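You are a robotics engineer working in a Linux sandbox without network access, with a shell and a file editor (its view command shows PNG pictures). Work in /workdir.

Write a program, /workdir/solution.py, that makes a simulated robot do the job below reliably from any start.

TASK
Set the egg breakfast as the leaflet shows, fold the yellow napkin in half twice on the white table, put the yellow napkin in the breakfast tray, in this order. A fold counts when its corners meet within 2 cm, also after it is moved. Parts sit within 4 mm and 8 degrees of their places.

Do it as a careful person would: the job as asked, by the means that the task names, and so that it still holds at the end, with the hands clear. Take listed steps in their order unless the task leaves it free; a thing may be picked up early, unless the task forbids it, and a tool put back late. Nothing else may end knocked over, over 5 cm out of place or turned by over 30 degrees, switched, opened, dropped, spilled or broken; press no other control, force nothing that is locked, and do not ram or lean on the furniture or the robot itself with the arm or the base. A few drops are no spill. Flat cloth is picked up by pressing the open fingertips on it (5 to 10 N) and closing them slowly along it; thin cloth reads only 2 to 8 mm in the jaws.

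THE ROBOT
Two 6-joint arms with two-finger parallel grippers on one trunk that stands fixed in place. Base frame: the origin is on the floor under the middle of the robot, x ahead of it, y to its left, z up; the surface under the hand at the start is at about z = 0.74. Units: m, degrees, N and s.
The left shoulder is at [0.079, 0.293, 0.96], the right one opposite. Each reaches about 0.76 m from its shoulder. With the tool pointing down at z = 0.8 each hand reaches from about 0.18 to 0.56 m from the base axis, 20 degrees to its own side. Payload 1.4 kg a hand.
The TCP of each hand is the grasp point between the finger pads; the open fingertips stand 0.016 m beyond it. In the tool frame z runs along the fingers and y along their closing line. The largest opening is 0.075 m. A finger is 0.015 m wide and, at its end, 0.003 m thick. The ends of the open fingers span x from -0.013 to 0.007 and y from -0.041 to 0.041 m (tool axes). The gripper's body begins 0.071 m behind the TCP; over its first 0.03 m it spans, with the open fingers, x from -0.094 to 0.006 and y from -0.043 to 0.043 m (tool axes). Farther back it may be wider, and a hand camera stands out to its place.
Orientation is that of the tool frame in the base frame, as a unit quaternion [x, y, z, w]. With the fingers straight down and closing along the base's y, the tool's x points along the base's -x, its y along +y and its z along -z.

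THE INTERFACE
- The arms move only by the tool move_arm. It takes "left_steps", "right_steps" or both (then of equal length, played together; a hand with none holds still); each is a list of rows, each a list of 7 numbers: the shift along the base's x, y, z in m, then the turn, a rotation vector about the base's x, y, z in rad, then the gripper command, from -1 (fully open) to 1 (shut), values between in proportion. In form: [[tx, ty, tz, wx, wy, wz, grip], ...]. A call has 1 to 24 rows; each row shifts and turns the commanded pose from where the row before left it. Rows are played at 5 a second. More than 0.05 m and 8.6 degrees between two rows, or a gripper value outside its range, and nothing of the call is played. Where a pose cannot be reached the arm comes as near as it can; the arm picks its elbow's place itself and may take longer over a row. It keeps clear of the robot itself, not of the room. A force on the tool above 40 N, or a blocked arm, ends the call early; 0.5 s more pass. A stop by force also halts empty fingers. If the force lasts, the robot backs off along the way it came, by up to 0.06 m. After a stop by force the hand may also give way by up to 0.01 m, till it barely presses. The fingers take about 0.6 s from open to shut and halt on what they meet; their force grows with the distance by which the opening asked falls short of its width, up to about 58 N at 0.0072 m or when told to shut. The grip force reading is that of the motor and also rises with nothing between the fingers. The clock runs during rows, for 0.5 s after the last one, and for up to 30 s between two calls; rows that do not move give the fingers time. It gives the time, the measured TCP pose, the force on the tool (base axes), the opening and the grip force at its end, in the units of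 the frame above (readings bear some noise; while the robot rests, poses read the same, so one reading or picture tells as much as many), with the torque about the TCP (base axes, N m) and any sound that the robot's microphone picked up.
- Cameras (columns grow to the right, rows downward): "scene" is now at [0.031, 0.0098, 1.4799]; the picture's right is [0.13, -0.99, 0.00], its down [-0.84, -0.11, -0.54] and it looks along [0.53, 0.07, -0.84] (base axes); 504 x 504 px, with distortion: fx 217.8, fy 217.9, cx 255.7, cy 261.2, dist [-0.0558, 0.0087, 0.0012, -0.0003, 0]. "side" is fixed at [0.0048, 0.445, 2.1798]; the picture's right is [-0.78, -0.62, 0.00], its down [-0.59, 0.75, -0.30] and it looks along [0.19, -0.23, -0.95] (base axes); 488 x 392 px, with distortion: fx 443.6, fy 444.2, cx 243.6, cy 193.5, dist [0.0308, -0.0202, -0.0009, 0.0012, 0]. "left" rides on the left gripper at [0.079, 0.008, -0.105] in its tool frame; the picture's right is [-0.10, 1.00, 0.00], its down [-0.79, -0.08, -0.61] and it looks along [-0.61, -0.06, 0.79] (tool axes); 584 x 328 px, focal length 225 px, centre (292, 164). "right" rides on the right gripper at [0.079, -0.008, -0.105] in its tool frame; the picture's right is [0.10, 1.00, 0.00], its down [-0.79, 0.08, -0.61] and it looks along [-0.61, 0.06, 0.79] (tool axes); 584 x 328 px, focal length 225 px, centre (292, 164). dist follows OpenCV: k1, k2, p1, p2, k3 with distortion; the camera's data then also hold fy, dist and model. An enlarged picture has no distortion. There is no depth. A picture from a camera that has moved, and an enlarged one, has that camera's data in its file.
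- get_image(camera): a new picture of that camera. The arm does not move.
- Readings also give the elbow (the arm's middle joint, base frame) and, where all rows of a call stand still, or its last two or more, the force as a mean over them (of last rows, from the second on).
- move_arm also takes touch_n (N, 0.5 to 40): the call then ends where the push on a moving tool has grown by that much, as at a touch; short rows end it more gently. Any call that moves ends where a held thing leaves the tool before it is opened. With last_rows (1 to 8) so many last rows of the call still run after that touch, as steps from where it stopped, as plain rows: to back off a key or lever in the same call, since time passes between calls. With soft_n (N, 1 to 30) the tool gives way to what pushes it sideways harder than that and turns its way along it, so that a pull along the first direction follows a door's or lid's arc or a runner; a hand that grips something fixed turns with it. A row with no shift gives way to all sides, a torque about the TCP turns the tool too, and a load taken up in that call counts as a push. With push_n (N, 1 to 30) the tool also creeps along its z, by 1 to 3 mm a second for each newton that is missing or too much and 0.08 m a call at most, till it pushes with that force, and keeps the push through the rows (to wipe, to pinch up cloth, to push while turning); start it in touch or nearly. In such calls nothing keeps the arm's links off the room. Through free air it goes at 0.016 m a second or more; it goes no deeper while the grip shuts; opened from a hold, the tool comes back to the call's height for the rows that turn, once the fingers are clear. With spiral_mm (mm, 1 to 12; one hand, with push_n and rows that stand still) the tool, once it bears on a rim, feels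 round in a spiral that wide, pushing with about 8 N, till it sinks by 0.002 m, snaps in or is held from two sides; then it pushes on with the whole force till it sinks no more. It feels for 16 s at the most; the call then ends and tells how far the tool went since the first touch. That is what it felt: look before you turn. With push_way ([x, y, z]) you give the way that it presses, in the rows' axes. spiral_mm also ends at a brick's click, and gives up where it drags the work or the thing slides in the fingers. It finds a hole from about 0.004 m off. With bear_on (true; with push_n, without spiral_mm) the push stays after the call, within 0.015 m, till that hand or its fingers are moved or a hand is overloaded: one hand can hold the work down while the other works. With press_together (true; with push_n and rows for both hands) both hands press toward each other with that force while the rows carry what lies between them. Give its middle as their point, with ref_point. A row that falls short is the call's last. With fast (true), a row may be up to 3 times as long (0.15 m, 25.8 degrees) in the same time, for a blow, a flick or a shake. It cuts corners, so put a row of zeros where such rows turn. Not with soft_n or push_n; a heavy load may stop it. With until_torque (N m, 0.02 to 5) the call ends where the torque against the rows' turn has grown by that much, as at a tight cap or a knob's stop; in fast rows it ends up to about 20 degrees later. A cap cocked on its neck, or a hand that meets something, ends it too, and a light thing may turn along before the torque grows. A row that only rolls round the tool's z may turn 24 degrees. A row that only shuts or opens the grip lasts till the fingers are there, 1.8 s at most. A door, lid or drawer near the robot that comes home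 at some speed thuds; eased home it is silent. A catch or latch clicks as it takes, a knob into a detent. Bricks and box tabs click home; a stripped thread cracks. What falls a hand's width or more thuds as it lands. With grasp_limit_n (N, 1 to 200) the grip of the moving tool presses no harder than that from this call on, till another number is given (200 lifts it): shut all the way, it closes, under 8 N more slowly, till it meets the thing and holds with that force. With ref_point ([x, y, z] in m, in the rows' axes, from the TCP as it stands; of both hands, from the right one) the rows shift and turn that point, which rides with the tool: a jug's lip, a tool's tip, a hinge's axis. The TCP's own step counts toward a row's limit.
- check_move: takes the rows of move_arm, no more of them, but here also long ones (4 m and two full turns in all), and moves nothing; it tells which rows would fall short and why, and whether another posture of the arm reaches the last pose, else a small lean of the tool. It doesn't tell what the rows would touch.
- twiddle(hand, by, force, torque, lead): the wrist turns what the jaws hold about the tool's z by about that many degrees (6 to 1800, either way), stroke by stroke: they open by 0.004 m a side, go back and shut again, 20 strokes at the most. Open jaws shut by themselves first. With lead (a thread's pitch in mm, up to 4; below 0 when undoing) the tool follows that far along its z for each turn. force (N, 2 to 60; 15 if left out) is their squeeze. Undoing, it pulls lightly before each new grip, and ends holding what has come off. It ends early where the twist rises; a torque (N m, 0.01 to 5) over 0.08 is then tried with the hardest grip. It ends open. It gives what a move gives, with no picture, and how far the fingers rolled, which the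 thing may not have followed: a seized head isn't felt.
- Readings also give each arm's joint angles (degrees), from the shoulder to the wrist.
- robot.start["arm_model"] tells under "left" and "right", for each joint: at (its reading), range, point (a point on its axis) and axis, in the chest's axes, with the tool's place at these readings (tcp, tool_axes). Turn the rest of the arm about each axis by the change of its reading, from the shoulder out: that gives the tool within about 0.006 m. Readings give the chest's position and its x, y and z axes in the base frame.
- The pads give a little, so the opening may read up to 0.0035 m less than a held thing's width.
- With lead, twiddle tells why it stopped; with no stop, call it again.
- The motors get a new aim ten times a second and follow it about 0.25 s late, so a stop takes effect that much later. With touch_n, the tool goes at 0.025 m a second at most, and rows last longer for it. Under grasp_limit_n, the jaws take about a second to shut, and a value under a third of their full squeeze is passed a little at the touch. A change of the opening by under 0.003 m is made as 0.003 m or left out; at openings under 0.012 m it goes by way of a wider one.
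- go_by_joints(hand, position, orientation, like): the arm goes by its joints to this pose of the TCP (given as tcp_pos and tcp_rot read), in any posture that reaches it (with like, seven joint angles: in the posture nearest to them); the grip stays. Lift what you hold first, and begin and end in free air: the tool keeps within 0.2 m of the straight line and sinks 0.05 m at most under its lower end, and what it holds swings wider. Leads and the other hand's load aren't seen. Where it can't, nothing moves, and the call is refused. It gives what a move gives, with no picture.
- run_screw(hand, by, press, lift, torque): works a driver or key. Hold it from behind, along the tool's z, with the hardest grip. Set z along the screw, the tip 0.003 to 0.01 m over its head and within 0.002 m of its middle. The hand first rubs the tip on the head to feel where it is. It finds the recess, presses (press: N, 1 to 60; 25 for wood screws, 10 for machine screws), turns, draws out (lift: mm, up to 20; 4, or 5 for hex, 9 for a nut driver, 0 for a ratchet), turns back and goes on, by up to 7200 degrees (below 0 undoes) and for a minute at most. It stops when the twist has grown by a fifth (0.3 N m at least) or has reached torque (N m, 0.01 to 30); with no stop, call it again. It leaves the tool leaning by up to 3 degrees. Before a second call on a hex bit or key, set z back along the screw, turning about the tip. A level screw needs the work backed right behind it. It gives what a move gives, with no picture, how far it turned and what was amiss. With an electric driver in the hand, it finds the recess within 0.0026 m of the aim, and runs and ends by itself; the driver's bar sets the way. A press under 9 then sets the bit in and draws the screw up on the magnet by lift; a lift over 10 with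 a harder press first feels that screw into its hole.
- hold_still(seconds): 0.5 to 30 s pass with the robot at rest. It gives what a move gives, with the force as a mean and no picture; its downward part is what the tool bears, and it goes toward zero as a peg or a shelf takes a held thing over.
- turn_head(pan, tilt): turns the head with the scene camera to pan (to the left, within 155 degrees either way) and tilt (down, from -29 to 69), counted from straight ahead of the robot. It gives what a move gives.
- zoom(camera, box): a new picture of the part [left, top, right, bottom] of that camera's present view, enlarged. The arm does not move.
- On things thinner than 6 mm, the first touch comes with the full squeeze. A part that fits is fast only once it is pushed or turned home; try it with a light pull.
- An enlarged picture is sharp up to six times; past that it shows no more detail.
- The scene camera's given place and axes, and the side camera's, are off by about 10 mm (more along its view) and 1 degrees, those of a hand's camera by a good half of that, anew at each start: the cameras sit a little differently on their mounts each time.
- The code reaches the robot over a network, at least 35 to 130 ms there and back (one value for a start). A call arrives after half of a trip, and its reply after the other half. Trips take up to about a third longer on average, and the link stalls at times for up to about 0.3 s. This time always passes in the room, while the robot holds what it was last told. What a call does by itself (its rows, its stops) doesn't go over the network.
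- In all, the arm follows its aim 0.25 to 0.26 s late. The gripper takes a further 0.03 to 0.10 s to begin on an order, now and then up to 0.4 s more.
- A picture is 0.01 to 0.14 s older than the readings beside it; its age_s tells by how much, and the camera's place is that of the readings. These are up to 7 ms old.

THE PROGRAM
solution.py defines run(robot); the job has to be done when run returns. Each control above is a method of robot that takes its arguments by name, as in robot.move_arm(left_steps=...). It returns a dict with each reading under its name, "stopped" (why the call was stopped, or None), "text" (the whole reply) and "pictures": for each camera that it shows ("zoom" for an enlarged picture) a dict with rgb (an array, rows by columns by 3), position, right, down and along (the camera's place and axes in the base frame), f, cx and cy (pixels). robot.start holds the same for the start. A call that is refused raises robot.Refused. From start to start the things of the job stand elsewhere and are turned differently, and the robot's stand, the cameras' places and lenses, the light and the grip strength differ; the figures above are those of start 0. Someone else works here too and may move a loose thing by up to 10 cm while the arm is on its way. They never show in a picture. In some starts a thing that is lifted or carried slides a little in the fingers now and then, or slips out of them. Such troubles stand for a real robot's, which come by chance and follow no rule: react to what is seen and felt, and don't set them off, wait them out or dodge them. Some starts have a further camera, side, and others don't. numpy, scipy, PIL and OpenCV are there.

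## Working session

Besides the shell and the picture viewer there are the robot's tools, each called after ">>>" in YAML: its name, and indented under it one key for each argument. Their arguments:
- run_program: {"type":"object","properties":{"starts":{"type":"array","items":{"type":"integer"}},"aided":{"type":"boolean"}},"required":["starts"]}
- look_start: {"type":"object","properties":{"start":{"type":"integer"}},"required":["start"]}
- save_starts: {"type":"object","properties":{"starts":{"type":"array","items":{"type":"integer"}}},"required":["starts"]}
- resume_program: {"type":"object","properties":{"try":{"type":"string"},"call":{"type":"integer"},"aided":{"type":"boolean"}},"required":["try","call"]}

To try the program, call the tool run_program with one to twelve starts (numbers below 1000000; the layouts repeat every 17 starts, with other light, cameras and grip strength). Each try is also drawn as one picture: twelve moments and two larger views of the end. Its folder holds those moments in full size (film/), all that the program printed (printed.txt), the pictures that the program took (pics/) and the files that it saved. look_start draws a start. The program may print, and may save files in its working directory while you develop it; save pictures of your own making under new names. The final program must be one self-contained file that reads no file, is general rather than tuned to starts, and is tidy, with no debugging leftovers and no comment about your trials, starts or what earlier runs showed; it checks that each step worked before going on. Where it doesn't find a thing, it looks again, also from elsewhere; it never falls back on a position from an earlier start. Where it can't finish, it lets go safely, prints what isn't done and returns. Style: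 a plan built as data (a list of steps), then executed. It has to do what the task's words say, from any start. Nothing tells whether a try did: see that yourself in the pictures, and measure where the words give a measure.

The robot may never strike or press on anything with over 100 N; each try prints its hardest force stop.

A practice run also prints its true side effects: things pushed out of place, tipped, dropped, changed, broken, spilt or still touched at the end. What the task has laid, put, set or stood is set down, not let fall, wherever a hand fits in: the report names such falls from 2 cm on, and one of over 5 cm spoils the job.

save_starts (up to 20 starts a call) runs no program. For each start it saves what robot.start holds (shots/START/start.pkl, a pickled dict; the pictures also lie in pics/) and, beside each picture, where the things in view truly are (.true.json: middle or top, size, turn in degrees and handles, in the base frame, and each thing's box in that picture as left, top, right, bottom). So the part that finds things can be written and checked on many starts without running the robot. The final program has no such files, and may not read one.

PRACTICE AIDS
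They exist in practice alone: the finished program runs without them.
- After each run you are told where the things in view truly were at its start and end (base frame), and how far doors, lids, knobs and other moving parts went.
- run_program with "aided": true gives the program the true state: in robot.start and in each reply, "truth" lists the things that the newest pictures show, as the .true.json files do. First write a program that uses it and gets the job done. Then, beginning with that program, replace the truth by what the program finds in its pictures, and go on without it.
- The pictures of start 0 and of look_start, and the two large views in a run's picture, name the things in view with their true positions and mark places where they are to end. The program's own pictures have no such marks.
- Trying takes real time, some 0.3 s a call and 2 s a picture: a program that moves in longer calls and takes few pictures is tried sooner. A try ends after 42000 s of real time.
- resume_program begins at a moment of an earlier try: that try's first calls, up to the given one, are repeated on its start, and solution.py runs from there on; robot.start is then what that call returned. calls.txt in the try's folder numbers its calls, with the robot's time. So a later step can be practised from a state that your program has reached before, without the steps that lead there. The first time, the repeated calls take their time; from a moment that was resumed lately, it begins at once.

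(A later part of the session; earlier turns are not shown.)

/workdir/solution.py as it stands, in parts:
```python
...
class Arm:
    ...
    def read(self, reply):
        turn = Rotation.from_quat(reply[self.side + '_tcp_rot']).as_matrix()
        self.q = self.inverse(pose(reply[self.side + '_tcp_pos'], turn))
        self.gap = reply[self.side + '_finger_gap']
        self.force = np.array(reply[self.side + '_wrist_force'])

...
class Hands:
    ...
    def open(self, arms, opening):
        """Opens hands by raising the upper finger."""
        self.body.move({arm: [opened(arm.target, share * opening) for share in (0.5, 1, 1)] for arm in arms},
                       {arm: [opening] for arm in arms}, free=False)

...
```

```bash
cd /workdir && cat src/p8_parts.py
```

```text
# ---------------------------------------------------------------- setting the parts

class Part(Thing):
    """A thing to be set, with the grip force that it bears, its seat and, if it rests on one, another part.

    It is `placed` while it rests in the seat, and `sits` if it does so properly.  `home` is a flat spot that it has left.
    """

    def __init__(self, name, shape, squeeze, seat, base=None):
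        super().__init__(shape, None)
        self.name, self.squeeze, self.seat, self.base = name, squeeze, seat, base
        self.doubt, self.home, self.placed, self.sits, self.mistakes = None, None, False, False, []


class Route:
    """The way into a seat.

    The soft arm cannot hit a snug ring or a slot, so the part's low edge is dipped in and drawn against the wall.
    Each stage has its number of rows, the part's lean towards that wall (degrees), how far the part stays back from it
    and above the seat (mm), the pull towards the wall and the push down (N).  Each try has its shift towards the wall,
    and the height above the seat at which the part counts as in (mm).
    """

    def __init__(self, stages, tries):
        self.stages, self.tries = stages, np.array(tries) * MM


RING = Route([(0, 8, 6, 13, 0, 0), (4, 8, 6, 2, 0, 0), (3, 8, 0, 2, 0, 0.5), (2, 8, 0, 2, 1.8, 0.5), (6, 0, 0, 0, 1.8, 0.5),
              (2, 0, 0, 0, 1, 1.5)], [(0, 2.6), (-2.5, 3.1), (2.5, 3.6), (-1, 4.1)])
BOWL = Route([(0, 0, 0, 11, 0, 0), (5, 0, 0, 0, 0, 0), (2, 0, 0, 0, 0, 2)], [(0, 3.5), (0, 6), (0, 8)])
SLOT = Route([(0, 0, 3, 14, 0, 0), (5, 0, 3, 2, 0, 0), (4, 0, -2, 1, 0.8, 0.2), (2, 0, -2, 1, 1.4, 0.5), (2, 0, 0, 0, 0.8, 1.2)],
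             [(0, 3.4), (2.5, 3.6), (-2.5, 3.9), (1, 4.2)])


class Seat:
    """A place in the tray's frame, which covers a part up to the height `hidden`, and the route into it."""

    def __init__(self, T, route, hidden=-1.0):
        self.pose, self.route, self.hidden = T, route, hidden


def hover(T):
    """The pose from which the hand looks at a thing, and goes straight to its grip at T."""
    return shifted(T, 25 * MM * Z - 35 * MM * T[:3, 2])


def tilts_by(angles, ways=6):
    """Rotation vectors that tip a thing by some angles to all sides, and the one that doesn't."""
    return np.array([0 * X] + [angle * DEG * level(2 * np.pi * k / ways) for angle in angles for k in range(ways)])


def apparent(shift, ray):
    """The length of a shift, with its part along a camera's ray counting less, as that is seen less well."""
    return norm(shift - 0.6 * (shift @ unit(ray)) * unit(ray))


class Setter:
    """Finds the parts, and sets them in the tray with the right hand."""

    def __init__(self, cell, parts):
        self.cell, self.body, self.belief, self.arm = cell, cell.body, cell.belief, cell.body.right
        self.parts, self.views = parts, []
        self.origin = self.anchor = None
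        cell.things += parts

    # ---- seeing from afar

    def veiled(self, picture, part=None):
        """The picture without what covers a part or, with no part, without the parts that don't sit in the tray."""
        picture = picture.copy()
        for other in self.parts:
            if other.pose is not None and other is not part:
                if not other.sits if part is None else (norm(other.middle - picture.eye) < norm(part.middle - picture.eye) and
                                                        norm(other.middle[:2] - part.middle[:2]) > 0.015):
                    picture.block(other.surface, 1.5 * MM * picture.scale(other.middle))
        return picture

    def see_tray(self, arm, pictures, within):
        """Learns from pictures of the tray and of what sits in it, and corrects their poses by it."""
        load = [(Sunk(part.shape, part.seat.hidden), part.seat.pose) for part in self.parts if part.sits]
        fit = self.belief.see_tray(arm, [self.veiled(picture) for picture in pictures], within, load)
        if fit:
            for picture in pictures:
                picture.pose = self.belief.tray @ inv(fit.pose) @ picture.pose
            for part in self.parts:
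                part.pose = self.belief.tray @ part.seat.pose if part.sits else part.pose
        return fit

    def overview(self):
        """The head's picture of the tray, with the arms out of the way."""
        self.withdraw()
        self.cell.park(*self.body.arms)
        self.belief.loosen_tray(3 * MM)
        for _ in range(2):
            picture = self.cell.tray_picture(self.belief.tray)
            if self.see_tray(None, [picture], 12 * MM):
                return picture
            self.cell.find_tray()
        raise Trouble('the tray is not where it was')

    def survey(self):
        """Finds the tray and the loose parts anew, and looks farther afield for those not found."""
        tray, self.views = self.overview(), []
        for part in self.parts:
            part.pose, part.placed = part.pose if part.sits else None, part.sits
        for pictures in self.outlooks(tray):
            self.views += pictures
            if self.search(pictures):
                break

    def outlooks(self, tray):
        """Sets of pictures: the tray and the place to its right, the rest of the table, then views from the hand."""
        x, y = self.belief.tray[:2, 3]
        yield [tray, self.belief.look(None, box(x - 0.19, x + 0.2, y - 0.53, y - 0.11, TABLE, TABLE + 0.05))]
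        yield [self.belief.look(None, box(0.2, 0.75, y + side, y + side + 0.45)) for side in (-0.85, -0.3, 0.08)]
        for turn in (-25, 0, 30):
            R = pointing(turn * DEG, 35 * DEG)
            self.cell.travel({self.arm: pose(self.arm.base * [1, 1, 0] + 0.42 * level(turn * DEG) + (SAFE + 0.06) * Z, R)})
            yield [self.belief.look(self.arm)]

    def view_of(self, part):
        """The picture from afar that shows a part best."""
        return max(self.views, key=lambda p: p.shows(p.project(part.surface)).mean() ** 4 * p.scale(part.middle))

    def search(self, pictures):
        """Looks all over the pictures for the parts that are lost, clearest first.  Tells whether all are found."""
        lost, finds = [part for part in self.parts if part.pose is None], []
        nearest = self.belief.tray[0, 3] - TRAY.HALF[1] - 0.06
        for picture in pictures:
            white = self.cell.whites['scene'] if picture is self.views[0] else picture.white()
            for shape in {part.shape for part in lost}:
                alike = [part for part in lost if part.shape is shape]
                fits = [appraise(picture, white, shape, self.belief.tray @ part.seat.pose, spread(3 * MM, 8 * DEG)) for part in alike]
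                for fit in fits + scan(picture, white, shape, nearest):
                    middle = apply(fit.pose, shape.middle)
                    mistakes = sum(norm(middle - place) < 0.025 for part in alike for place in part.mistakes)
                    finds.append((fit.score * 0.7 ** mistakes, middle, fit.pose, alike))
        for score, middle, T, alike in sorted(finds, key=first, reverse=True):
            part = next((part for part in alike if part.pose is None), None)
            if part and score > 0.28 and all(other.pose is None or other.distance(middle) > 4 * MM for other in self.parts):
                part.pose, part.doubt = T, None
        return all(part.pose is not None for part in lost)

    # ---- seeing from the hand

    def close_up(self, points, margin):
        """An enlarged picture from the hand that holds the points with a margin."""
        return self.belief.look(self.arm, lattice(points[::5], box(*[-margin, margin] * 3)))

    def inspect(self, part):
        """Finds a part that was seen from afar again, in the stance that both cameras bear out."""
        picture = self.veiled(self.close_up(part.surface, 22 * MM), part)
        scene, shape, middle = self.view_of(part), part.shape, part.middle
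        guesses = [part.pose] + [held_at(middle, T[:3, :3], shape.middle) for T in shape.stances() if shape is not SPOON]
        afar = [Fit(shape, [scene], T, resting_doubt(shape, T, 5 * MM), 4 * MM, middle) for T in guesses]
        afar = afar[:2] + sorted(afar[2:], key=lambda fit: -fit.support)[:4 if isinstance(shape, Egg) else 2]
        wide = spread(np.array([8, 8, 5]) * MM, 0.5 * DEG)
        near = [seek(picture, shape, fit.pose, fit.covariance + wide, middle, 26 * MM) for fit in afar]
        scores = [0.5 * a.support + b.support - (a.strain + b.strain) / 300 + 0.06 * upright(b.pose) for a, b in zip(afar, near)]
        fit = near[int(np.argmax(scores))]
        if isinstance(shape, Shaker) and not upright(fit.pose) and shape.capped(picture, fit.pose) < 0:
            fit = Fit(shape, [picture], shape.reversed(fit.pose), fit.covariance + wide / 9, 3 * MM, middle)
        if fit.support < 0.35 or fit.count < 25:
            part.mistakes.append(middle)
            raise Trouble(f'the {part.name} is not where it was seen')
        part.pose, part.doubt = fit.pose, fit.covariance

    def follow(self, part):
        """Fits a resting part anew, after the hand has moved."""
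        shape = Sunk(part.shape, part.seat.hidden) if part.placed else part.shape
        picture = self.veiled(self.close_up(part.surface, 14 * MM), part)
        across = unit(np.cross(part.middle - picture.eye, Z))
        ways = across, unit(np.cross(across, part.middle - picture.eye))
        fit = likelier(lambda reach: seek(picture, shape, part.pose, part.doubt + spread(reach / 2, 0.4 * DEG),
                                          part.middle, reach, ways), 5 * MM, 16 * MM)
        if fit.support < 0.3:
            raise Trouble(f'the {part.name} is not where it should be')
        part.pose, part.doubt = fit.pose, fit.covariance

    def seat_view(self, part):
        """A close-up of a part and its seat's surroundings, and the correction that the tray gives to its pose."""
        floor = box(-0.022, 0.022, -0.022, 0.022) + self.site(part) * [1, 1, 0]
        whole, picture = self.belief.look(self.arm), self.close_up(np.vstack([part.surface, floor.repeat(5, 0)]), 12 * MM)
        before = picture.pose
        for within in (10 * MM, 30 * MM):
            if self.see_tray(self.arm, [whole, picture], within):
                return self.veiled(picture, part), picture.pose @ inv(before)
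            self.belief.loosen_tray(5 * MM)
        raise Trouble('the tray is not where it was')

    def sight(self, part):
        """Sees how the part lies in the fingers, where it may have slid, and where that puts it over the tray."""
        arm, shape = self.arm, part.shape
        if not self.holds(part):
            raise Trouble(f'the {part.name} has slipped out')
        tool, part.pose = arm.pose, arm.pose @ arm.load.pose
        picture, correction = self.seat_view(part)
        tool = correction @ tool
        pad, axis = apply(tool, 9 * MM * Z), tool[:3, 1]
        across = unit(np.cross(axis, pad - picture.eye))
        frame = np.c_[across, axis, np.cross(across, axis)]

        def fitted(slid):
            doubt = spread(np.array([1.5, 0.6, 1]) * MM, 0.6 * DEG, frame)
            if not slid:
                return Fit(shape, [picture], tool @ self.anchor, doubt, 4 * MM, pad)
            swing = 0 if isinstance(shape, Egg) else 7 * DEG
            doubt = doubt + spread(np.array([3, 0, 1.5]) * MM, [DEG, swing, DEG], frame) + spread(shape.width / 6 * Z, 0)
            turns = np.unique(np.arange(-2, 3) * 1.7 * swing)[:, None] * axis
            return seek(picture, shape, tool @ self.anchor, doubt, pad, 0.4 * shape.width + 2 * MM, frame.T[::2], turns)

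        fit = likelier(fitted, False, True)
        if fit.support < 0.2:
            raise Trouble(f'the {part.name} does not show in the fingers')
        arm.load.pose, part.pose = inv(tool) @ fit.pose, fit.pose
        if norm(fit.x * [1, 1, 1, 0.04, 0.04, 0.04]) > 3.5 * MM:
            self.anchor = arm.load.pose

    def check(self, part):
        """Sees how a part has come to rest in its seat: from the hand and, unless a ring holds it, from the head."""
        part.pose, part.placed = self.belief.tray @ part.seat.pose, True
        pictures, tray = [self.seat_view(part)[0]], self.belief.tray
        if part.seat.route is not RING:
            pictures.append(self.veiled(self.overview(), part))
            pictures[0].pose = self.belief.tray @ inv(tray) @ pictures[0].pose
        part.sits = self.judge(part, pictures) < (0.88 if part.seat.route is RING else 0.75)

    def judge(self, part, pictures):
        """Fits a part in its seat, and tells how much of the leeway of 4 mm and 8 degrees it clearly takes up."""
        shape, seat, T = part.shape, part.seat, self.belief.tray @ part.seat.pose
        doubt, pivot, turns = spread(np.array([2.5, 2.5, 2]) * MM, np.array([8, 2, 3]) * DEG, T), shape.middle, tilts_by([])
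        if seat.route is BOWL:
            doubt, pivot, turns = spread(0.6 * MM, 15 * DEG), shape.BALL, tilts_by([11, 23, 36])
        elif seat.route is RING:
            doubt, pivot, turns = spread(2 * MM, 8 * DEG), 0 * X, tilts_by([11, 25])
        seen, pivot = Sunk(shape, seat.hidden), apply(T, pivot)

        def fitted(askew):
            starts = [seek(picture, seen, T, doubt, pivot, 3 * np.sqrt(doubt[0, 0]), turns=turns).x
                      for picture in pictures] if askew else [np.zeros(6)]
            return max((Fit(seen, pictures, T, doubt, 2.5 * MM, pivot, x) for x in starts), key=lambda fit: fit.support)

        fit = likelier(fitted, False, True)
        if fit.support < 0.22:
            raise Trouble(f'the {part.name} has not stayed where it was put')
        part.pose, part.doubt = fit.pose, fit.covariance
        shift = max(apparent(part.middle - apply(T, shape.middle), part.middle - picture.eye) for picture in pictures)
        tilt = norm(between(part.pose[:3, shape.AXIS], T[:3, shape.AXIS]))
        return max(shift / (4 * MM), tilt / (8 * DEG)) - max(0, 0.7 - fit.support)

    def holds(self, part):
        return -5 * MM < self.arm.gap - part.shape.width < 3 * MM

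    # ---- planning

    def site(self, part):
        return (self.belief.tray @ part.seat.pose)[:3, 3]

    def opening(self, part):
        return part.shape.width + 14 * MM

    def wall(self, part, place):
        """The way to the wall that guides a part: a ring's near side, or the slot's side towards the tray's bed."""
        return -self.belief.tray[:3, 1] if part.seat.route is SLOT else unit((self.arm.base - place) * [1, 1, 0])

    def staged(self, part, place, stage):
        """The motion that takes a part from a place to a stage of its route there, and the force at that stage."""
        _, lean, back, height, pull, push = stage
        way = self.wall(part, place)
        x = np.r_[(height * Z - back * way) * MM, lean * DEG * np.cross(Z, way)]
        return nudge(x, place + 0.4 * part.shape.width * way), pull * way - push * Z

    def rating(self, part, U, place, seating, bound=np.inf):
        """The cost of the tool's pose U for a part at a place, where it may be about to be seated."""
        arm = self.arm
        if U[2, 2] > -0.3 or arm.margin(U) < 1.5 * DEG:
            return np.inf
        poses = [U, hover(U)] + ([self.staged(part, place, part.seat.route.stages[1])[0] @ U] if seating else [])
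        margin, q = min(map(arm.margin, poses + [shifted(U, 0.03 * Z)])), arm.inverse(U)
        cost = (max(0, 12 * DEG - margin) / (4 * DEG)) ** 2 + (max(0, 22 * MM - arm.slack(U)) / (5 * MM)) ** 2
        cost += (q[4] / (40 * DEG)) ** 2 + (q[5] / (70 * DEG)) ** 2
        if margin < 1.5 * DEG or cost > bound:
            return np.inf
        cups = [other for other in self.parts if other.shape is CUP and other.sits and norm(other.middle[:2] - place[:2]) < 0.022]
        centres, radii = arm.spheres(U, part.shape.width)
        room = min([self.cell.clearance(arm, P, self.opening(part), [part] + cups, part.shape is SPOON, loaded=False)
                    for P in poses + [blend(U, poses[1], 0.3)]] + [arm.guard(P) - 5 * MM for P in poses] +
                   [3 * (cup.distance(centres) - radii).min() for cup in cups])
        return cost + (max(0, 9 * MM - room) / (2.5 * MM)) ** 2 + 20 * max(0, -room / MM) if room > -4 * MM else np.inf

    def reach(self, part, hold, turns, seating):
        """The cost and the best pose of the tool that has this hold on a part in one of some poses."""
        best = np.inf, None
        for T, cost in turns:
            if cost < best[0]:
                cost += self.rating(part, T @ hold, T[:3, 3], seating, best[0] - cost)
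                best = min(best, (cost, T @ hold), key=first)
        return best

    def seatings(self, part):
        return part.shape.turns(self.belief.tray @ part.seat.pose, part.seat.route is not RING)

    def ways(self, part, turns, seating=False, only=None):
        """For each hold, what reach gives, with the hold's own cost shared between picking and placing."""
        ways = []
        for k, (hold, own) in enumerate(part.shape.holds()):
            cost, U = self.reach(part, hold, turns, seating) if only is None or only[k][1] is not None else (np.inf, None)
            ways.append((cost + own / 2, U, seating))
        return ways

    def stops(self, part):
        """Poses in which a part can be left for a while on a free, flat spot: upright ones first."""
        base, shape = self.arm.base, part.shape
        bed = lattice([-0.045 * X, 0.045 * X], [-0.04 * Y, 0.04 * Y]) + TRAY.BED
        spots = [spot for spot in [*apply(self.belief.tray, bed), *(other.home for other in self.parts if other.home is not None)]
                 if all(other is part or other.pose is None or other.distance(spot + 0.02 * Z) > 0.04 for other in self.parts)]
        spots = sorted(spots, key=lambda spot: abs(norm((spot - base)[:2]) - 0.35))[:3]
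        standing = [pose(spot) for spot in spots if shape in (CUP, SALT, PEPPER)]
        return standing + [shifted(shape.lying(heading(spot - base) + turn * DEG), spot) for turn in (0, -50, 50, -95, 95) for spot in spots]

    def plan(self, part, direct):
        """The tool's poses for picking and placing a part, and whether that is in its seat.

        A part that can't be brought to its seat in one grip is first put down elsewhere, turned a better way.
        """
        def cheapest(picks, ends):
            return min(((a[0] + b[0], a[1]) + b[1:] for a, b in zip(picks, ends)), key=first)

        picks, ends = self.ways(part, part.shape.turns(part.pose, False)), direct
        for stop in self.stops(part):
            if cheapest(picks, ends)[0] < 45:
                break
            later = 15 + cheapest(self.ways(part, part.shape.turns(stop, False), only=ends), ends)[0]
            if later < cheapest(picks, ends)[0]:
                places = self.ways(part, part.shape.turns(stop, True))
                ends = [min(end, (cost + later, U, False), key=first) for end, (cost, U, _) in zip(ends, places)]
        if cheapest(picks, ends)[0] == np.inf:
            raise Trouble(f'there is no way to grip the {part.name}')
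        return cheapest(picks, ends)[1:]

    # ---- doing

    def pick(self, part):
        """Takes a part, and returns the tool's pose for placing it and whether that is in its seat."""
        arm, body, direct = self.arm, self.body, self.ways(part, self.seatings(part), True)
        grip = pose(part.middle + 0.03 * Z, pointing(heading(part.middle - arm.base), 25 * DEG))
        with suppress(Trouble):
            grip = self.plan(part, direct)[0]
        for k in range(3):
            above = hover(grip)
            if norm(arm.target[:3, 3] - above[:3, 3]) > 0.025 or norm(rotvec(above @ inv(arm.target))) > 25 * DEG:
                self.withdraw()
                self.cell.travel({arm: self.raised(above, 0.03)}, {arm: self.opening(part)})
                body.move({arm: arm.line(above, 0.09)}, rest=1)
            elif k:
                break
            (self.inspect if part.doubt is None else self.follow)(part)
            grip, *end = self.plan(part, direct)
        spot = apply(inv(grip) @ part.pose, part.shape.waist)
        path = arm.line(hover(grip), 0.08) + arm.line(blend(grip, hover(grip), 0.2), 0.07, hover(grip))
        body.move({arm: path}, {arm: [self.opening(part)]}, rest=1)
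        for k in range(4):
            self.follow(part)
            grip = held_at(apply(part.pose, part.shape.waist), self.square(part, grip), spot)
            if k == 3 or norm(grip[:3, 3] - arm.pose[:3, 3]) < (1.8 + 0.6 * k) * MM:
                break
            body.adjust(arm, grip, free=part.shape is not SPOON)
        held, self.origin = inv(arm.pose) @ part.pose, (arm.pose, part.surface[:, 2].min())
        body.grip(arm, 0, 2, grasp_limit_n=part.squeeze)
        if not self.holds(part):
            raise Trouble(f'the {part.name} is not in the fingers')
        self.anchor = shifted(held, -apply(held, part.shape.waist)[1] * Y)
        if part.home is None and part.seat.route is RING and upright(part.pose):
            part.home = part.pose[:3, 3]
        arm.load, part.placed = Thing(part.shape, self.anchor), False
        return end

    def square(self, part, T):
        """The tool's rotation, corrected so that the closing line lies across the part's axis."""
        axis = part.pose[:3, part.shape.AXIS]
        return rot(between(T[:3, 1], unit(T[:3, 1] - (T[:3, 1] @ axis) * axis))) @ T[:3, :3]

    def raised(self, T, by):
        """A pose that much higher, drawn back as far as it takes to stay in reach."""
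        back = unit((self.arm.base - T[:3, 3]) * [1, 1, 0])
        options = [shifted(T, by * Z + step * back) for step in np.arange(0, 0.05, 0.01)]
        return next((U for U in options if self.arm.margin(U) > 2 * DEG), T)

    def withdraw(self):
        """Lifts the hand clear of the things if it is down among them."""
        arm = self.arm
        if arm.target[2, 3] < SAFE - 0.03:
            self.body.move({arm: arm.line(self.raised(arm.target, SAFE - 0.02 - arm.target[2, 3]), 0.1)})

    def carry(self, part, T):
        """Carries the part to the tool pose T, no higher than it takes to pass all else."""
        arm, routes = self.arm, []
        for height in (0.05, 0.07, 0.09, 0.11, 0.13):
            lifts = [max(TABLE + height - apply(U, arm.load.surface)[:, 2].min(), least)
                     for U, least in ((arm.target, 0.025), (T, 0.008))]
            start, end = self.raised(arm.target, lifts[0]), self.raised(T, lifts[1])
            swing = [self.raised(U, max(0, min(start[2, 3], end[2, 3]) - U[2, 3])) for U in arm.sweep(end, 0.14, start=start)]
            room = min(min(self.cell.clearance(arm, U, part.shape.width, [part], litter=0.012), arm.guard(U) + 12 * MM) for U in swing)
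            routes.append((room, arm.line(start, 0.07) + swing + arm.line(T, 0.08, end)))
            if room > 24 * MM:
                break
        self.body.move({arm: max(routes, key=first)[1]}, rest=1)

    def seated(self, part, aim):
        """The tool's pose that takes the part from where it was just seen to an aim."""
        shift, turn = part.shape.miss(part.pose, self.belief.tray @ aim)
        return nudge(np.r_[shift, turn], apply(part.pose, part.shape.waist * (part.shape is SPOON))) @ self.arm.pose

    def bring(self, part, T):
        """Carries the part over its seat, where the tool is to have the pose T, and returns the part's aim."""
        goal, _ = min(self.seatings(part), key=lambda way: norm(part.shape.miss(T @ self.arm.load.pose, way[0])[1]) / DEG + way[1] / 10)
        aim = inv(self.belief.tray) @ goal
        self.carry(part, shifted(self.staged(part, self.site(part), part.seat.route.stages[0])[0] @ T, 11 * MM * Z))
        self.sight(part)
        return aim

    def insert(self, part, aim, bias):
        """Lines the part up while the hand's camera watches it and the seat, then takes it along the seat's route.

        The route is shifted towards the guiding wall by the bias.  Returns how far the part has stayed above the aim.
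        """
        arm, stages, site = self.arm, part.seat.route.stages, self.site(part)
        start, _ = self.staged(part, site, stages[0])
        for k in range(4):
            self.body.adjust(arm, start @ self.seated(part, aim))
            self.sight(part)
            miss = motion(start @ self.seated(part, aim) @ inv(arm.pose), part.pose[:3, 3])
            if norm(miss[:3] * [1, 1, 0.5]) < (3 + 0.5 * k) * MM and norm(miss[3:]) < 3 * DEG:
                break
        home, path, pushes = shifted(self.seated(part, aim), bias * self.wall(part, site)), [arm.pose], [np.zeros(3)]
        for stage in stages[1:]:
            (offset, push), shares = self.staged(part, self.site(part), stage), np.arange(1, stage[0] + 1) / stage[0]
            path += [blend(path[-1], offset @ home, share) for share in shares]
            pushes += [pushes[-1] + share * (push - pushes[-1]) for share in shares]
        arm.goal, seen = arm.q, inv(arm.pose) @ part.pose
        self.body.move({arm: path[1:]}, pushes=pushes[1:], free=False)
        self.belief.loosen_tray(1.5 * MM)
        return -part.shape.miss(arm.pose @ seen, self.belief.tray @ aim)[0][2]

    def place(self, part, T):
        """Puts the part in its seat, lets go and looks at the result."""
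        arm, aim = self.arm, self.bring(part, T)
        if self.rating(part, self.seated(part, aim), self.site(part), True) == np.inf:
            _, T = self.reach(part, inv(arm.load.pose), self.seatings(part), True)
            if T is None:
                raise Trouble(f'the {part.name} lies badly in the fingers')
            aim = self.bring(part, T)
        for bias, height in part.seat.route.tries:
            if self.insert(part, aim, bias) < height:
                self.let_go()
                return self.check(part)
            self.body.adjust(arm, shifted(arm.pose, 20 * MM * Z), free=False)
            self.sight(part)
        raise Trouble(f'the {part.name} does not go into its place')

    def lay(self, part, T):
        """Puts the part down on a flat spot, with the tool at T."""
        self.carry(part, shifted(T, 12 * MM * Z))
        self.body.adjust(self.arm, T, speed=0.02, free=False)
        self.let_go()
        part.pose = None

    def let_go(self):
        """Eases off the arm, opens the fingers and draws back."""
        arm = self.arm
        arm.goal, arm.way = arm.q, np.zeros(6)
        self.body.move({arm: [arm.pose] * 4}, {arm: np.linspace(arm.gap, arm.gap + 11 * MM, 5)[[0, 1, 2, 4]]}, free=False)
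        arm.load, arm.goal = None, arm.q
        up = shifted(arm.pose, 0.012 * Z)
        away = hover(arm.pose) if arm.margin(hover(arm.pose)) > 0 else self.raised(up, 0.02)
        self.body.move({arm: arm.line(up, 0.04) + arm.line(away, 0.07, up)}, rest=1, free=False)

    def give_up(self, part):
        """Frees the hand after a trouble: what it still holds is put back where it was taken."""
        with suppress(Trouble):
            if self.arm.load and self.holds(part):
                T, floor = self.origin
                self.lay(part, shifted(T, (floor - apply(T, self.arm.load.surface)[:, 2].min()) * Z))
        if self.arm.opening == 0:
            self.let_go()
        part.pose, part.placed, part.sits = None, False, False

    def attempt(self, part):
        """Brings a part one grip nearer to its seat."""
        if part.pose is None:
            self.survey()
        if part.pose is None:
            raise Trouble(f'the {part.name} is not to be seen')
        T, seating = self.pick(part)
        (self.place if seating else self.lay)(part, T)

    def set(self, part):
        """Brings a part into its seat, whatever way it lies."""
        if part.base and not part.base.placed:
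            raise Trouble(f'its {part.base.name} is missing')
        for _ in range(9):
            try:
                self.attempt(part)
            except Exception:
                self.give_up(part)
            if part.sits:
                return
        raise Trouble(f'the {part.name} is not in its place')

    def review(self, limit):
        """Looks from the head whether the parts still sit within a share of their leeway; the eggs stand for their cups."""
        picture = self.overview()
        for part in self.parts:
            if part.sits and part.shape is not CUP:
                try:
                    part.sits = self.judge(part, [self.veiled(picture, part)]) < limit
                except Trouble:
                    self.give_up(part)

    def complete(self, limit):
        """Sets anew what is not in its place."""
        self.review(limit)
        for part in self.parts:
            if not part.sits and not any(other.base is part and other.placed for other in self.parts):
                with suppress(Trouble):
                    self.set(part)
        self.withdraw()
        self.cell.park(*self.body.arms)
        missing = [part.name for part in self.parts if not part.sits]
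        if missing:
            raise Trouble('out of place: ' + ', '.join(missing))
```

```bash
cd /workdir && ls && wc -l solution.py && cat build.sh && tail -30 solution.py
```

```text
build.sh
lab
mont.py
old
pics
runs
shots
solution.py
src
start0
tmp
tmp2
3098 solution.py
#!/bin/bash
cd /workdir
if [ -z "$1" ]; then cat src/p[0-9]*.py > solution.py; else cat src/p[0-9]*.py src/dev.py "$@" > solution.py; fi
python3 - <<'P'
import ast,collections
t=ast.parse(open('solution.py').read()); n=collections.Counter()
for s in t.body:
    if isinstance(s,(ast.FunctionDef,ast.ClassDef)): n[s.name]+=1
    elif isinstance(s,ast.Assign):
        for x in s.targets:
            for y in ast.walk(x):
                if isinstance(y,ast.Name) and isinstance(y.ctx,ast.Store): n[y.id]+=1
print('duplicates:',[k for k,v in n.items() if v>1])
P
wc -l solution.py
        H.rise,H.press=r,p
        try: draw(s,hem,lack,spot,way)
        finally: H.rise,H.press=rise,press
    Corner.tidy,Corner.shortfalls,Corner.draw_on,Corner.smooth=ti,guard(sh,'short'),guard(dr,'draw'),guard(smooth,'smooth')
    return stack
@recorded
def run(robot):
    c=Cell(robot); S=Setter(c,breakfast()); F=Folder(c); look=c.belief.look; spy(robot,c,S); robot.cap=1e9; st={}
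    att=S.attempt
    def attempt(part):
        try: att(part)
        except Trouble: raise
        except Exception: robot.say('BUG',traceback.format_exc()); raise
    S.attempt=attempt
    def wrap_(step):
        def action():
            if step.name=="find the table's edge" and not st:
                robot.say('END',[in_seat(robot,p)[:2] for p in S.parts]); pickle.dump(robot.data,open('pdata.pkl','wb'))
                c.belief.look=look; robot.data=[]; st['shots']=watch(robot,c,F); watch_tidy(robot,c,F)
            if step.name=='have the breakfast still set': c.belief.look=look; keep=robot.data; robot.data=[]
            robot.say('STEP',step.name)
            try: step.action()
            except Trouble as e: robot.say('FAILED',step.name,e); raise
            except Exception: robot.say('BUG',traceback.format_exc()); raise
            finally:
                if step.name=='have the breakfast still set': robot.data=keep; robot.say('FINAL',[in_seat(robot,p)[:2] for p in S.parts])
            label={'fold the napkin once':'FOLD 1','fold the napkin again':'FOLD 2','put the napkin in the tray':'IN tray'}.get(step.name)
            if label: c.park(*c.body.arms); st['shots'](label)
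        return step._replace(action=action)
    execute([wrap_(s) for s in plan(c,S,F)],F.let_go)
```

```bash
cd /workdir && ls runs | tail -5; ls runs/041* | head -20; d=$(ls -d runs/041*/* | head -1); echo $d; ls $d | head -30; cat tmp/k18.py | head -50
```

```text
041_start339
041_start340
041_start341
041_start342
041_start343
runs/041_start332:
calls.txt
data.pkl
film
film.png
log.pkl
log.txt
pics
printed.txt
solution.py

runs/041_start333:
calls.txt
data.pkl
film
film.png
log.pkl
log.txt
pics
printed.txt
runs/041_start332/calls.txt
runs/041_start332/calls.txt
# fold 2: (ahead, left, z) relative to K0
import sys,re,json,glob,numpy as np
f=lambda v:','.join('%d'%round(x) for x in np.ravel(v)).ljust(11); A=[]
for run in sys.argv[1:]:
  for d in sorted(glob.glob(f'runs/{run}_start*')):
    L=open(d+'/log.txt').read().split('\n'); s=d.split('start')[1]; S={}
    for l in L:
        m=re.search(r'^\[(\d+).*\] +(fold again \d|FOLD \d|IN tray) (\[\[.*?\]\])',l)
        if m: S[m.group(2)]=(np.array(json.loads(m.group(3))),{a:np.array(json.loads(r.group(1))) for a in 'LR' for r in [re.search(a+r'(\[.*?\])g',l)] if r})
    if 'FOLD 2' not in S: continue
    ks=[k for k in S if k.startswith('fold again')]; K=S['FOLD 1'][0]; left=(K[1]-K[0])*[1,1,0]; left=left/np.linalg.norm(left); B=np.c_[np.cross(left,[0,0,1]),left,[0,0,1]]
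    (Kh,H),Kr,Kt=S[ks[-2]],S[ks[-1]][0],S['FOLD 2'][0]; out=(S[ks[-1]][1].get('L',H['L'])-H['L'])@B
    mx=lambda K:int(round(max(np.linalg.norm(a-b) for a in K for b in K)))
    row=[(K[3]-K[0])@B,(K[2]-K[1])@B,(H['L']-Kh[0])@B,(Kh[1]-Kh[0])@B,(Kh[2]-Kh[0])@B,(Kr[1]-Kh[1])@B,(Kr[2]-Kh[2])@B,(Kr[1]-Kr[0])@B,(Kr[2]-Kr[0])@B]; A.append(row)
    print(s,*map(f,row[:5]),f(out[:2]),'|',f(row[5][:2]),f(row[6][:2]),'|',f(row[7]),f(row[8]),mx(Kr),mx(Kt),mx(S['IN tray'][0]) if 'IN tray' in S else '')
A=np.array(A); np.set_printoptions(precision=0,suppress=True,linewidth=200); print('mean',*A.mean(0)); print('sd  ',*A.std(0))
```

```bash
cd /workdir && cat runs/041_start332/printed.txt | head -20; echo; ls runs/038_start*/ | head -30; cat src/p9d*.py
```

```text
runs/038_start287/:
calls.txt
data.pkl
film
film.png
log.pkl
log.txt
pdata.pkl
pics
printed.txt
solution.py

runs/038_start288/:
calls.txt
data.pkl
film
film.png
log.pkl
log.txt
pdata.pkl
pics
printed.txt
solution.py

runs/038_start289/:
calls.txt
data.pkl
film
film.png
log.pkl


# ---------------------------------------------------------------- the job

Step = namedtuple('Step', 'name action tries vital', defaults=(1, True))


def breakfast():
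    """The parts in the leaflet's order, with the tray's rings counted from the leaflet's left."""
    def seat(ring, height, route, hidden):
        return Seat(pose([TRAY.RINGS[ring][0], TRAY.RING_Y, height * MM]), route, hidden * MM)

    cups = [Part('egg cup', CUP, 30, seat(ring, 6, RING, 7)) for ring in (0, 3)]
    return [*cups,
            Part('salt shaker', SALT, 30, seat(1, 6, RING, 7)),
            Part('pepper shaker', PEPPER, 30, seat(2, 6, RING, 7)),
            Part('brown boiled egg', BROWN_EGG, 14, seat(0, 32.3, BOWL, 19), cups[0]),
            Part('white boiled egg', WHITE_EGG, 14, seat(3, 32.3, BOWL, 19), cups[1]),
            Part('wooden egg spoon', SPOON, 25, Seat(pose([0, 0.0788, 0.016]), SLOT))]


def plan(cell, setter, folder):
    """The job's steps in their order.  Each checks its result; the job ends at a vital one that fails."""
    return [Step('find the tray', cell.find_tray, tries=2),
            *(Step(f'calibrate the {arm.side} arm', partial(cell.calibrate, arm), tries=2) for arm in cell.body.arms[::-1]),
            Step('get the napkin clear of the tray', folder.free, tries=2, vital=False),
            *(Step(f'set the {part.name}', partial(setter.set, part), vital=False) for part in setter.parts),
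            Step('complete the breakfast', partial(setter.complete, 0.9), vital=False),
            Step("find the table's edge", folder.find_edges, tries=2),
            Step('fold the napkin once', folder.fold_once, tries=2),
            Step('fold the napkin again', folder.fold_again, tries=2),
            Step('put the napkin in the tray', folder.put_in_tray, tries=2),
            Step('have the napkin within the tray', folder.check_tray, vital=False),
            Step('have the breakfast still set', partial(setter.complete, 1.4), vital=False)]


def perform(step, let_go):
    """Carries a step out, and lets go safely after each try that fails.  Returns what has gone wrong, or None."""
    for _ in range(step.tries):
        try:
            step.action()
            return None
        except Exception as error:
            problem = error
        with suppress(Exception):
            let_go()
    return problem


def execute(steps, let_go):
    for k, step in enumerate(steps):
        problem = perform(step, let_go)
        if problem:
            print(f'Failed to {step.name}: {problem}.')
            if step.vital:
                print('Not done: ' + '; '.join(step.name for step in steps[k:]) + '.')
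                return


def run(robot):
    cell = Cell(robot)
    setter, folder = Setter(cell, breakfast()), Folder(cell)
    execute(plan(cell, setter, folder), folder.let_go)
```

```bash
cd /workdir && ./build.sh && python3 - <<'P'
import ast,re,collections
src=open('solution.py').read(); t=ast.parse(src)
names=collections.Counter(re.findall(r'[A-Za-z_][A-Za-z_0-9]*',src))
for n in ast.walk(t):
    if isinstance(n,(ast.FunctionDef,ast.ClassDef)) and names[n.name]==1: print('unused',n.name,n.lineno)
for s in t.body:
    if isinstance(s,ast.Assign):
        for x in s.targets:
            for y in ast.walk(x):
                if isinstance(y,ast.Name) and names[y.id]==1: print('unused const',y.id)
    if isinstance(s,(ast.Import,ast.ImportFrom)):
        for a in s.names:
            n=(a.asname or a.name).split('.')[0]
            if names[n]==1: print('unused import',n)
for n in ast.walk(t):
    if isinstance(n,ast.Attribute) and isinstance(n.ctx,ast.Store) and names[n.attr]==1: print('unused attr',n.attr,n.lineno)
P
grep -n -i -E "print\(|open\(|pickle|truth|trial|start [0-9]|run [0-9]|debug|TODO|earlier run" solution.py; python3 -m pyflakes solution.py 2>/dev/null | head
```

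```text
duplicates: []
2861 solution.py
unused blue_edge 252
2113:    def open(self, arms, opening):
2609:                self.hands.open(arms, 0.03)
2727:            self.hands.open([arm], 18 * MM)
2852:            print(f'Failed to {step.name}: {problem}.')
2854:                print('Not done: ' + '; '.join(step.name for step in steps[k:]) + '.')
```

```bash
cd /workdir && grep -n "blue_edge" -r src tmp/*.py | grep -v bak | head; sed -n 240,265p solution.py; sed -n 1,40p solution.py
```

```text
src/p2_vision.py:107:def blue_edge(step):
    return (np.maximum(step[..., 0], 0) / 0.08) ** 2


def gated(step, colour_change):
    """Edges count as far as the colour changes across them in the expected way."""
    return np.clip(5 * uniform_filter1d(colour_change, 5, axis=-1), 0, 1) ** 2 * any_edge(step)


def wood_edge(step):
    return gated(step, (0.17 * step[..., 1] - step[..., 2]) / 0.11)


def blue_edge(step):
    return gated(step, step[..., 1] / 0.3)


def golden_edge(step):
    return gated(step, -np.minimum(step[..., 0], step[..., 1]) / 0.3)


# A tint is a pixel's channels less those of the white table.

def redness(tint):
    return tint[..., 2] - 0.17 * tint[..., 1]


"""Sets the egg breakfast, folds the napkin twice and lays it in the tray.

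Everything is found by fitting the outlines of known shapes to camera pictures.  Poses are 4 x 4
matrices in the base frame; lengths are metres and angles radians, unless a name says degrees.
"""
import copy
import re
from collections import namedtuple
from contextlib import suppress
from functools import partial

import cv2
import numpy as np
from scipy.ndimage import uniform_filter1d
from scipy.spatial.transform import Rotation

MM = 1e-3
DEG = np.pi / 180
TABLE = 0.74
X, Y, Z = np.eye(3)


class Trouble(Exception):
    """A step didn't go as planned."""


# ---------------------------------------------------------------- geometry

def unit(v):
    v = np.asarray(v, float)
    return v / (np.linalg.norm(v, axis=-1, keepdims=True) + 1e-12)


def norm(v):
    return float(np.linalg.norm(v))


def first(entry):
    return entry[0]
```

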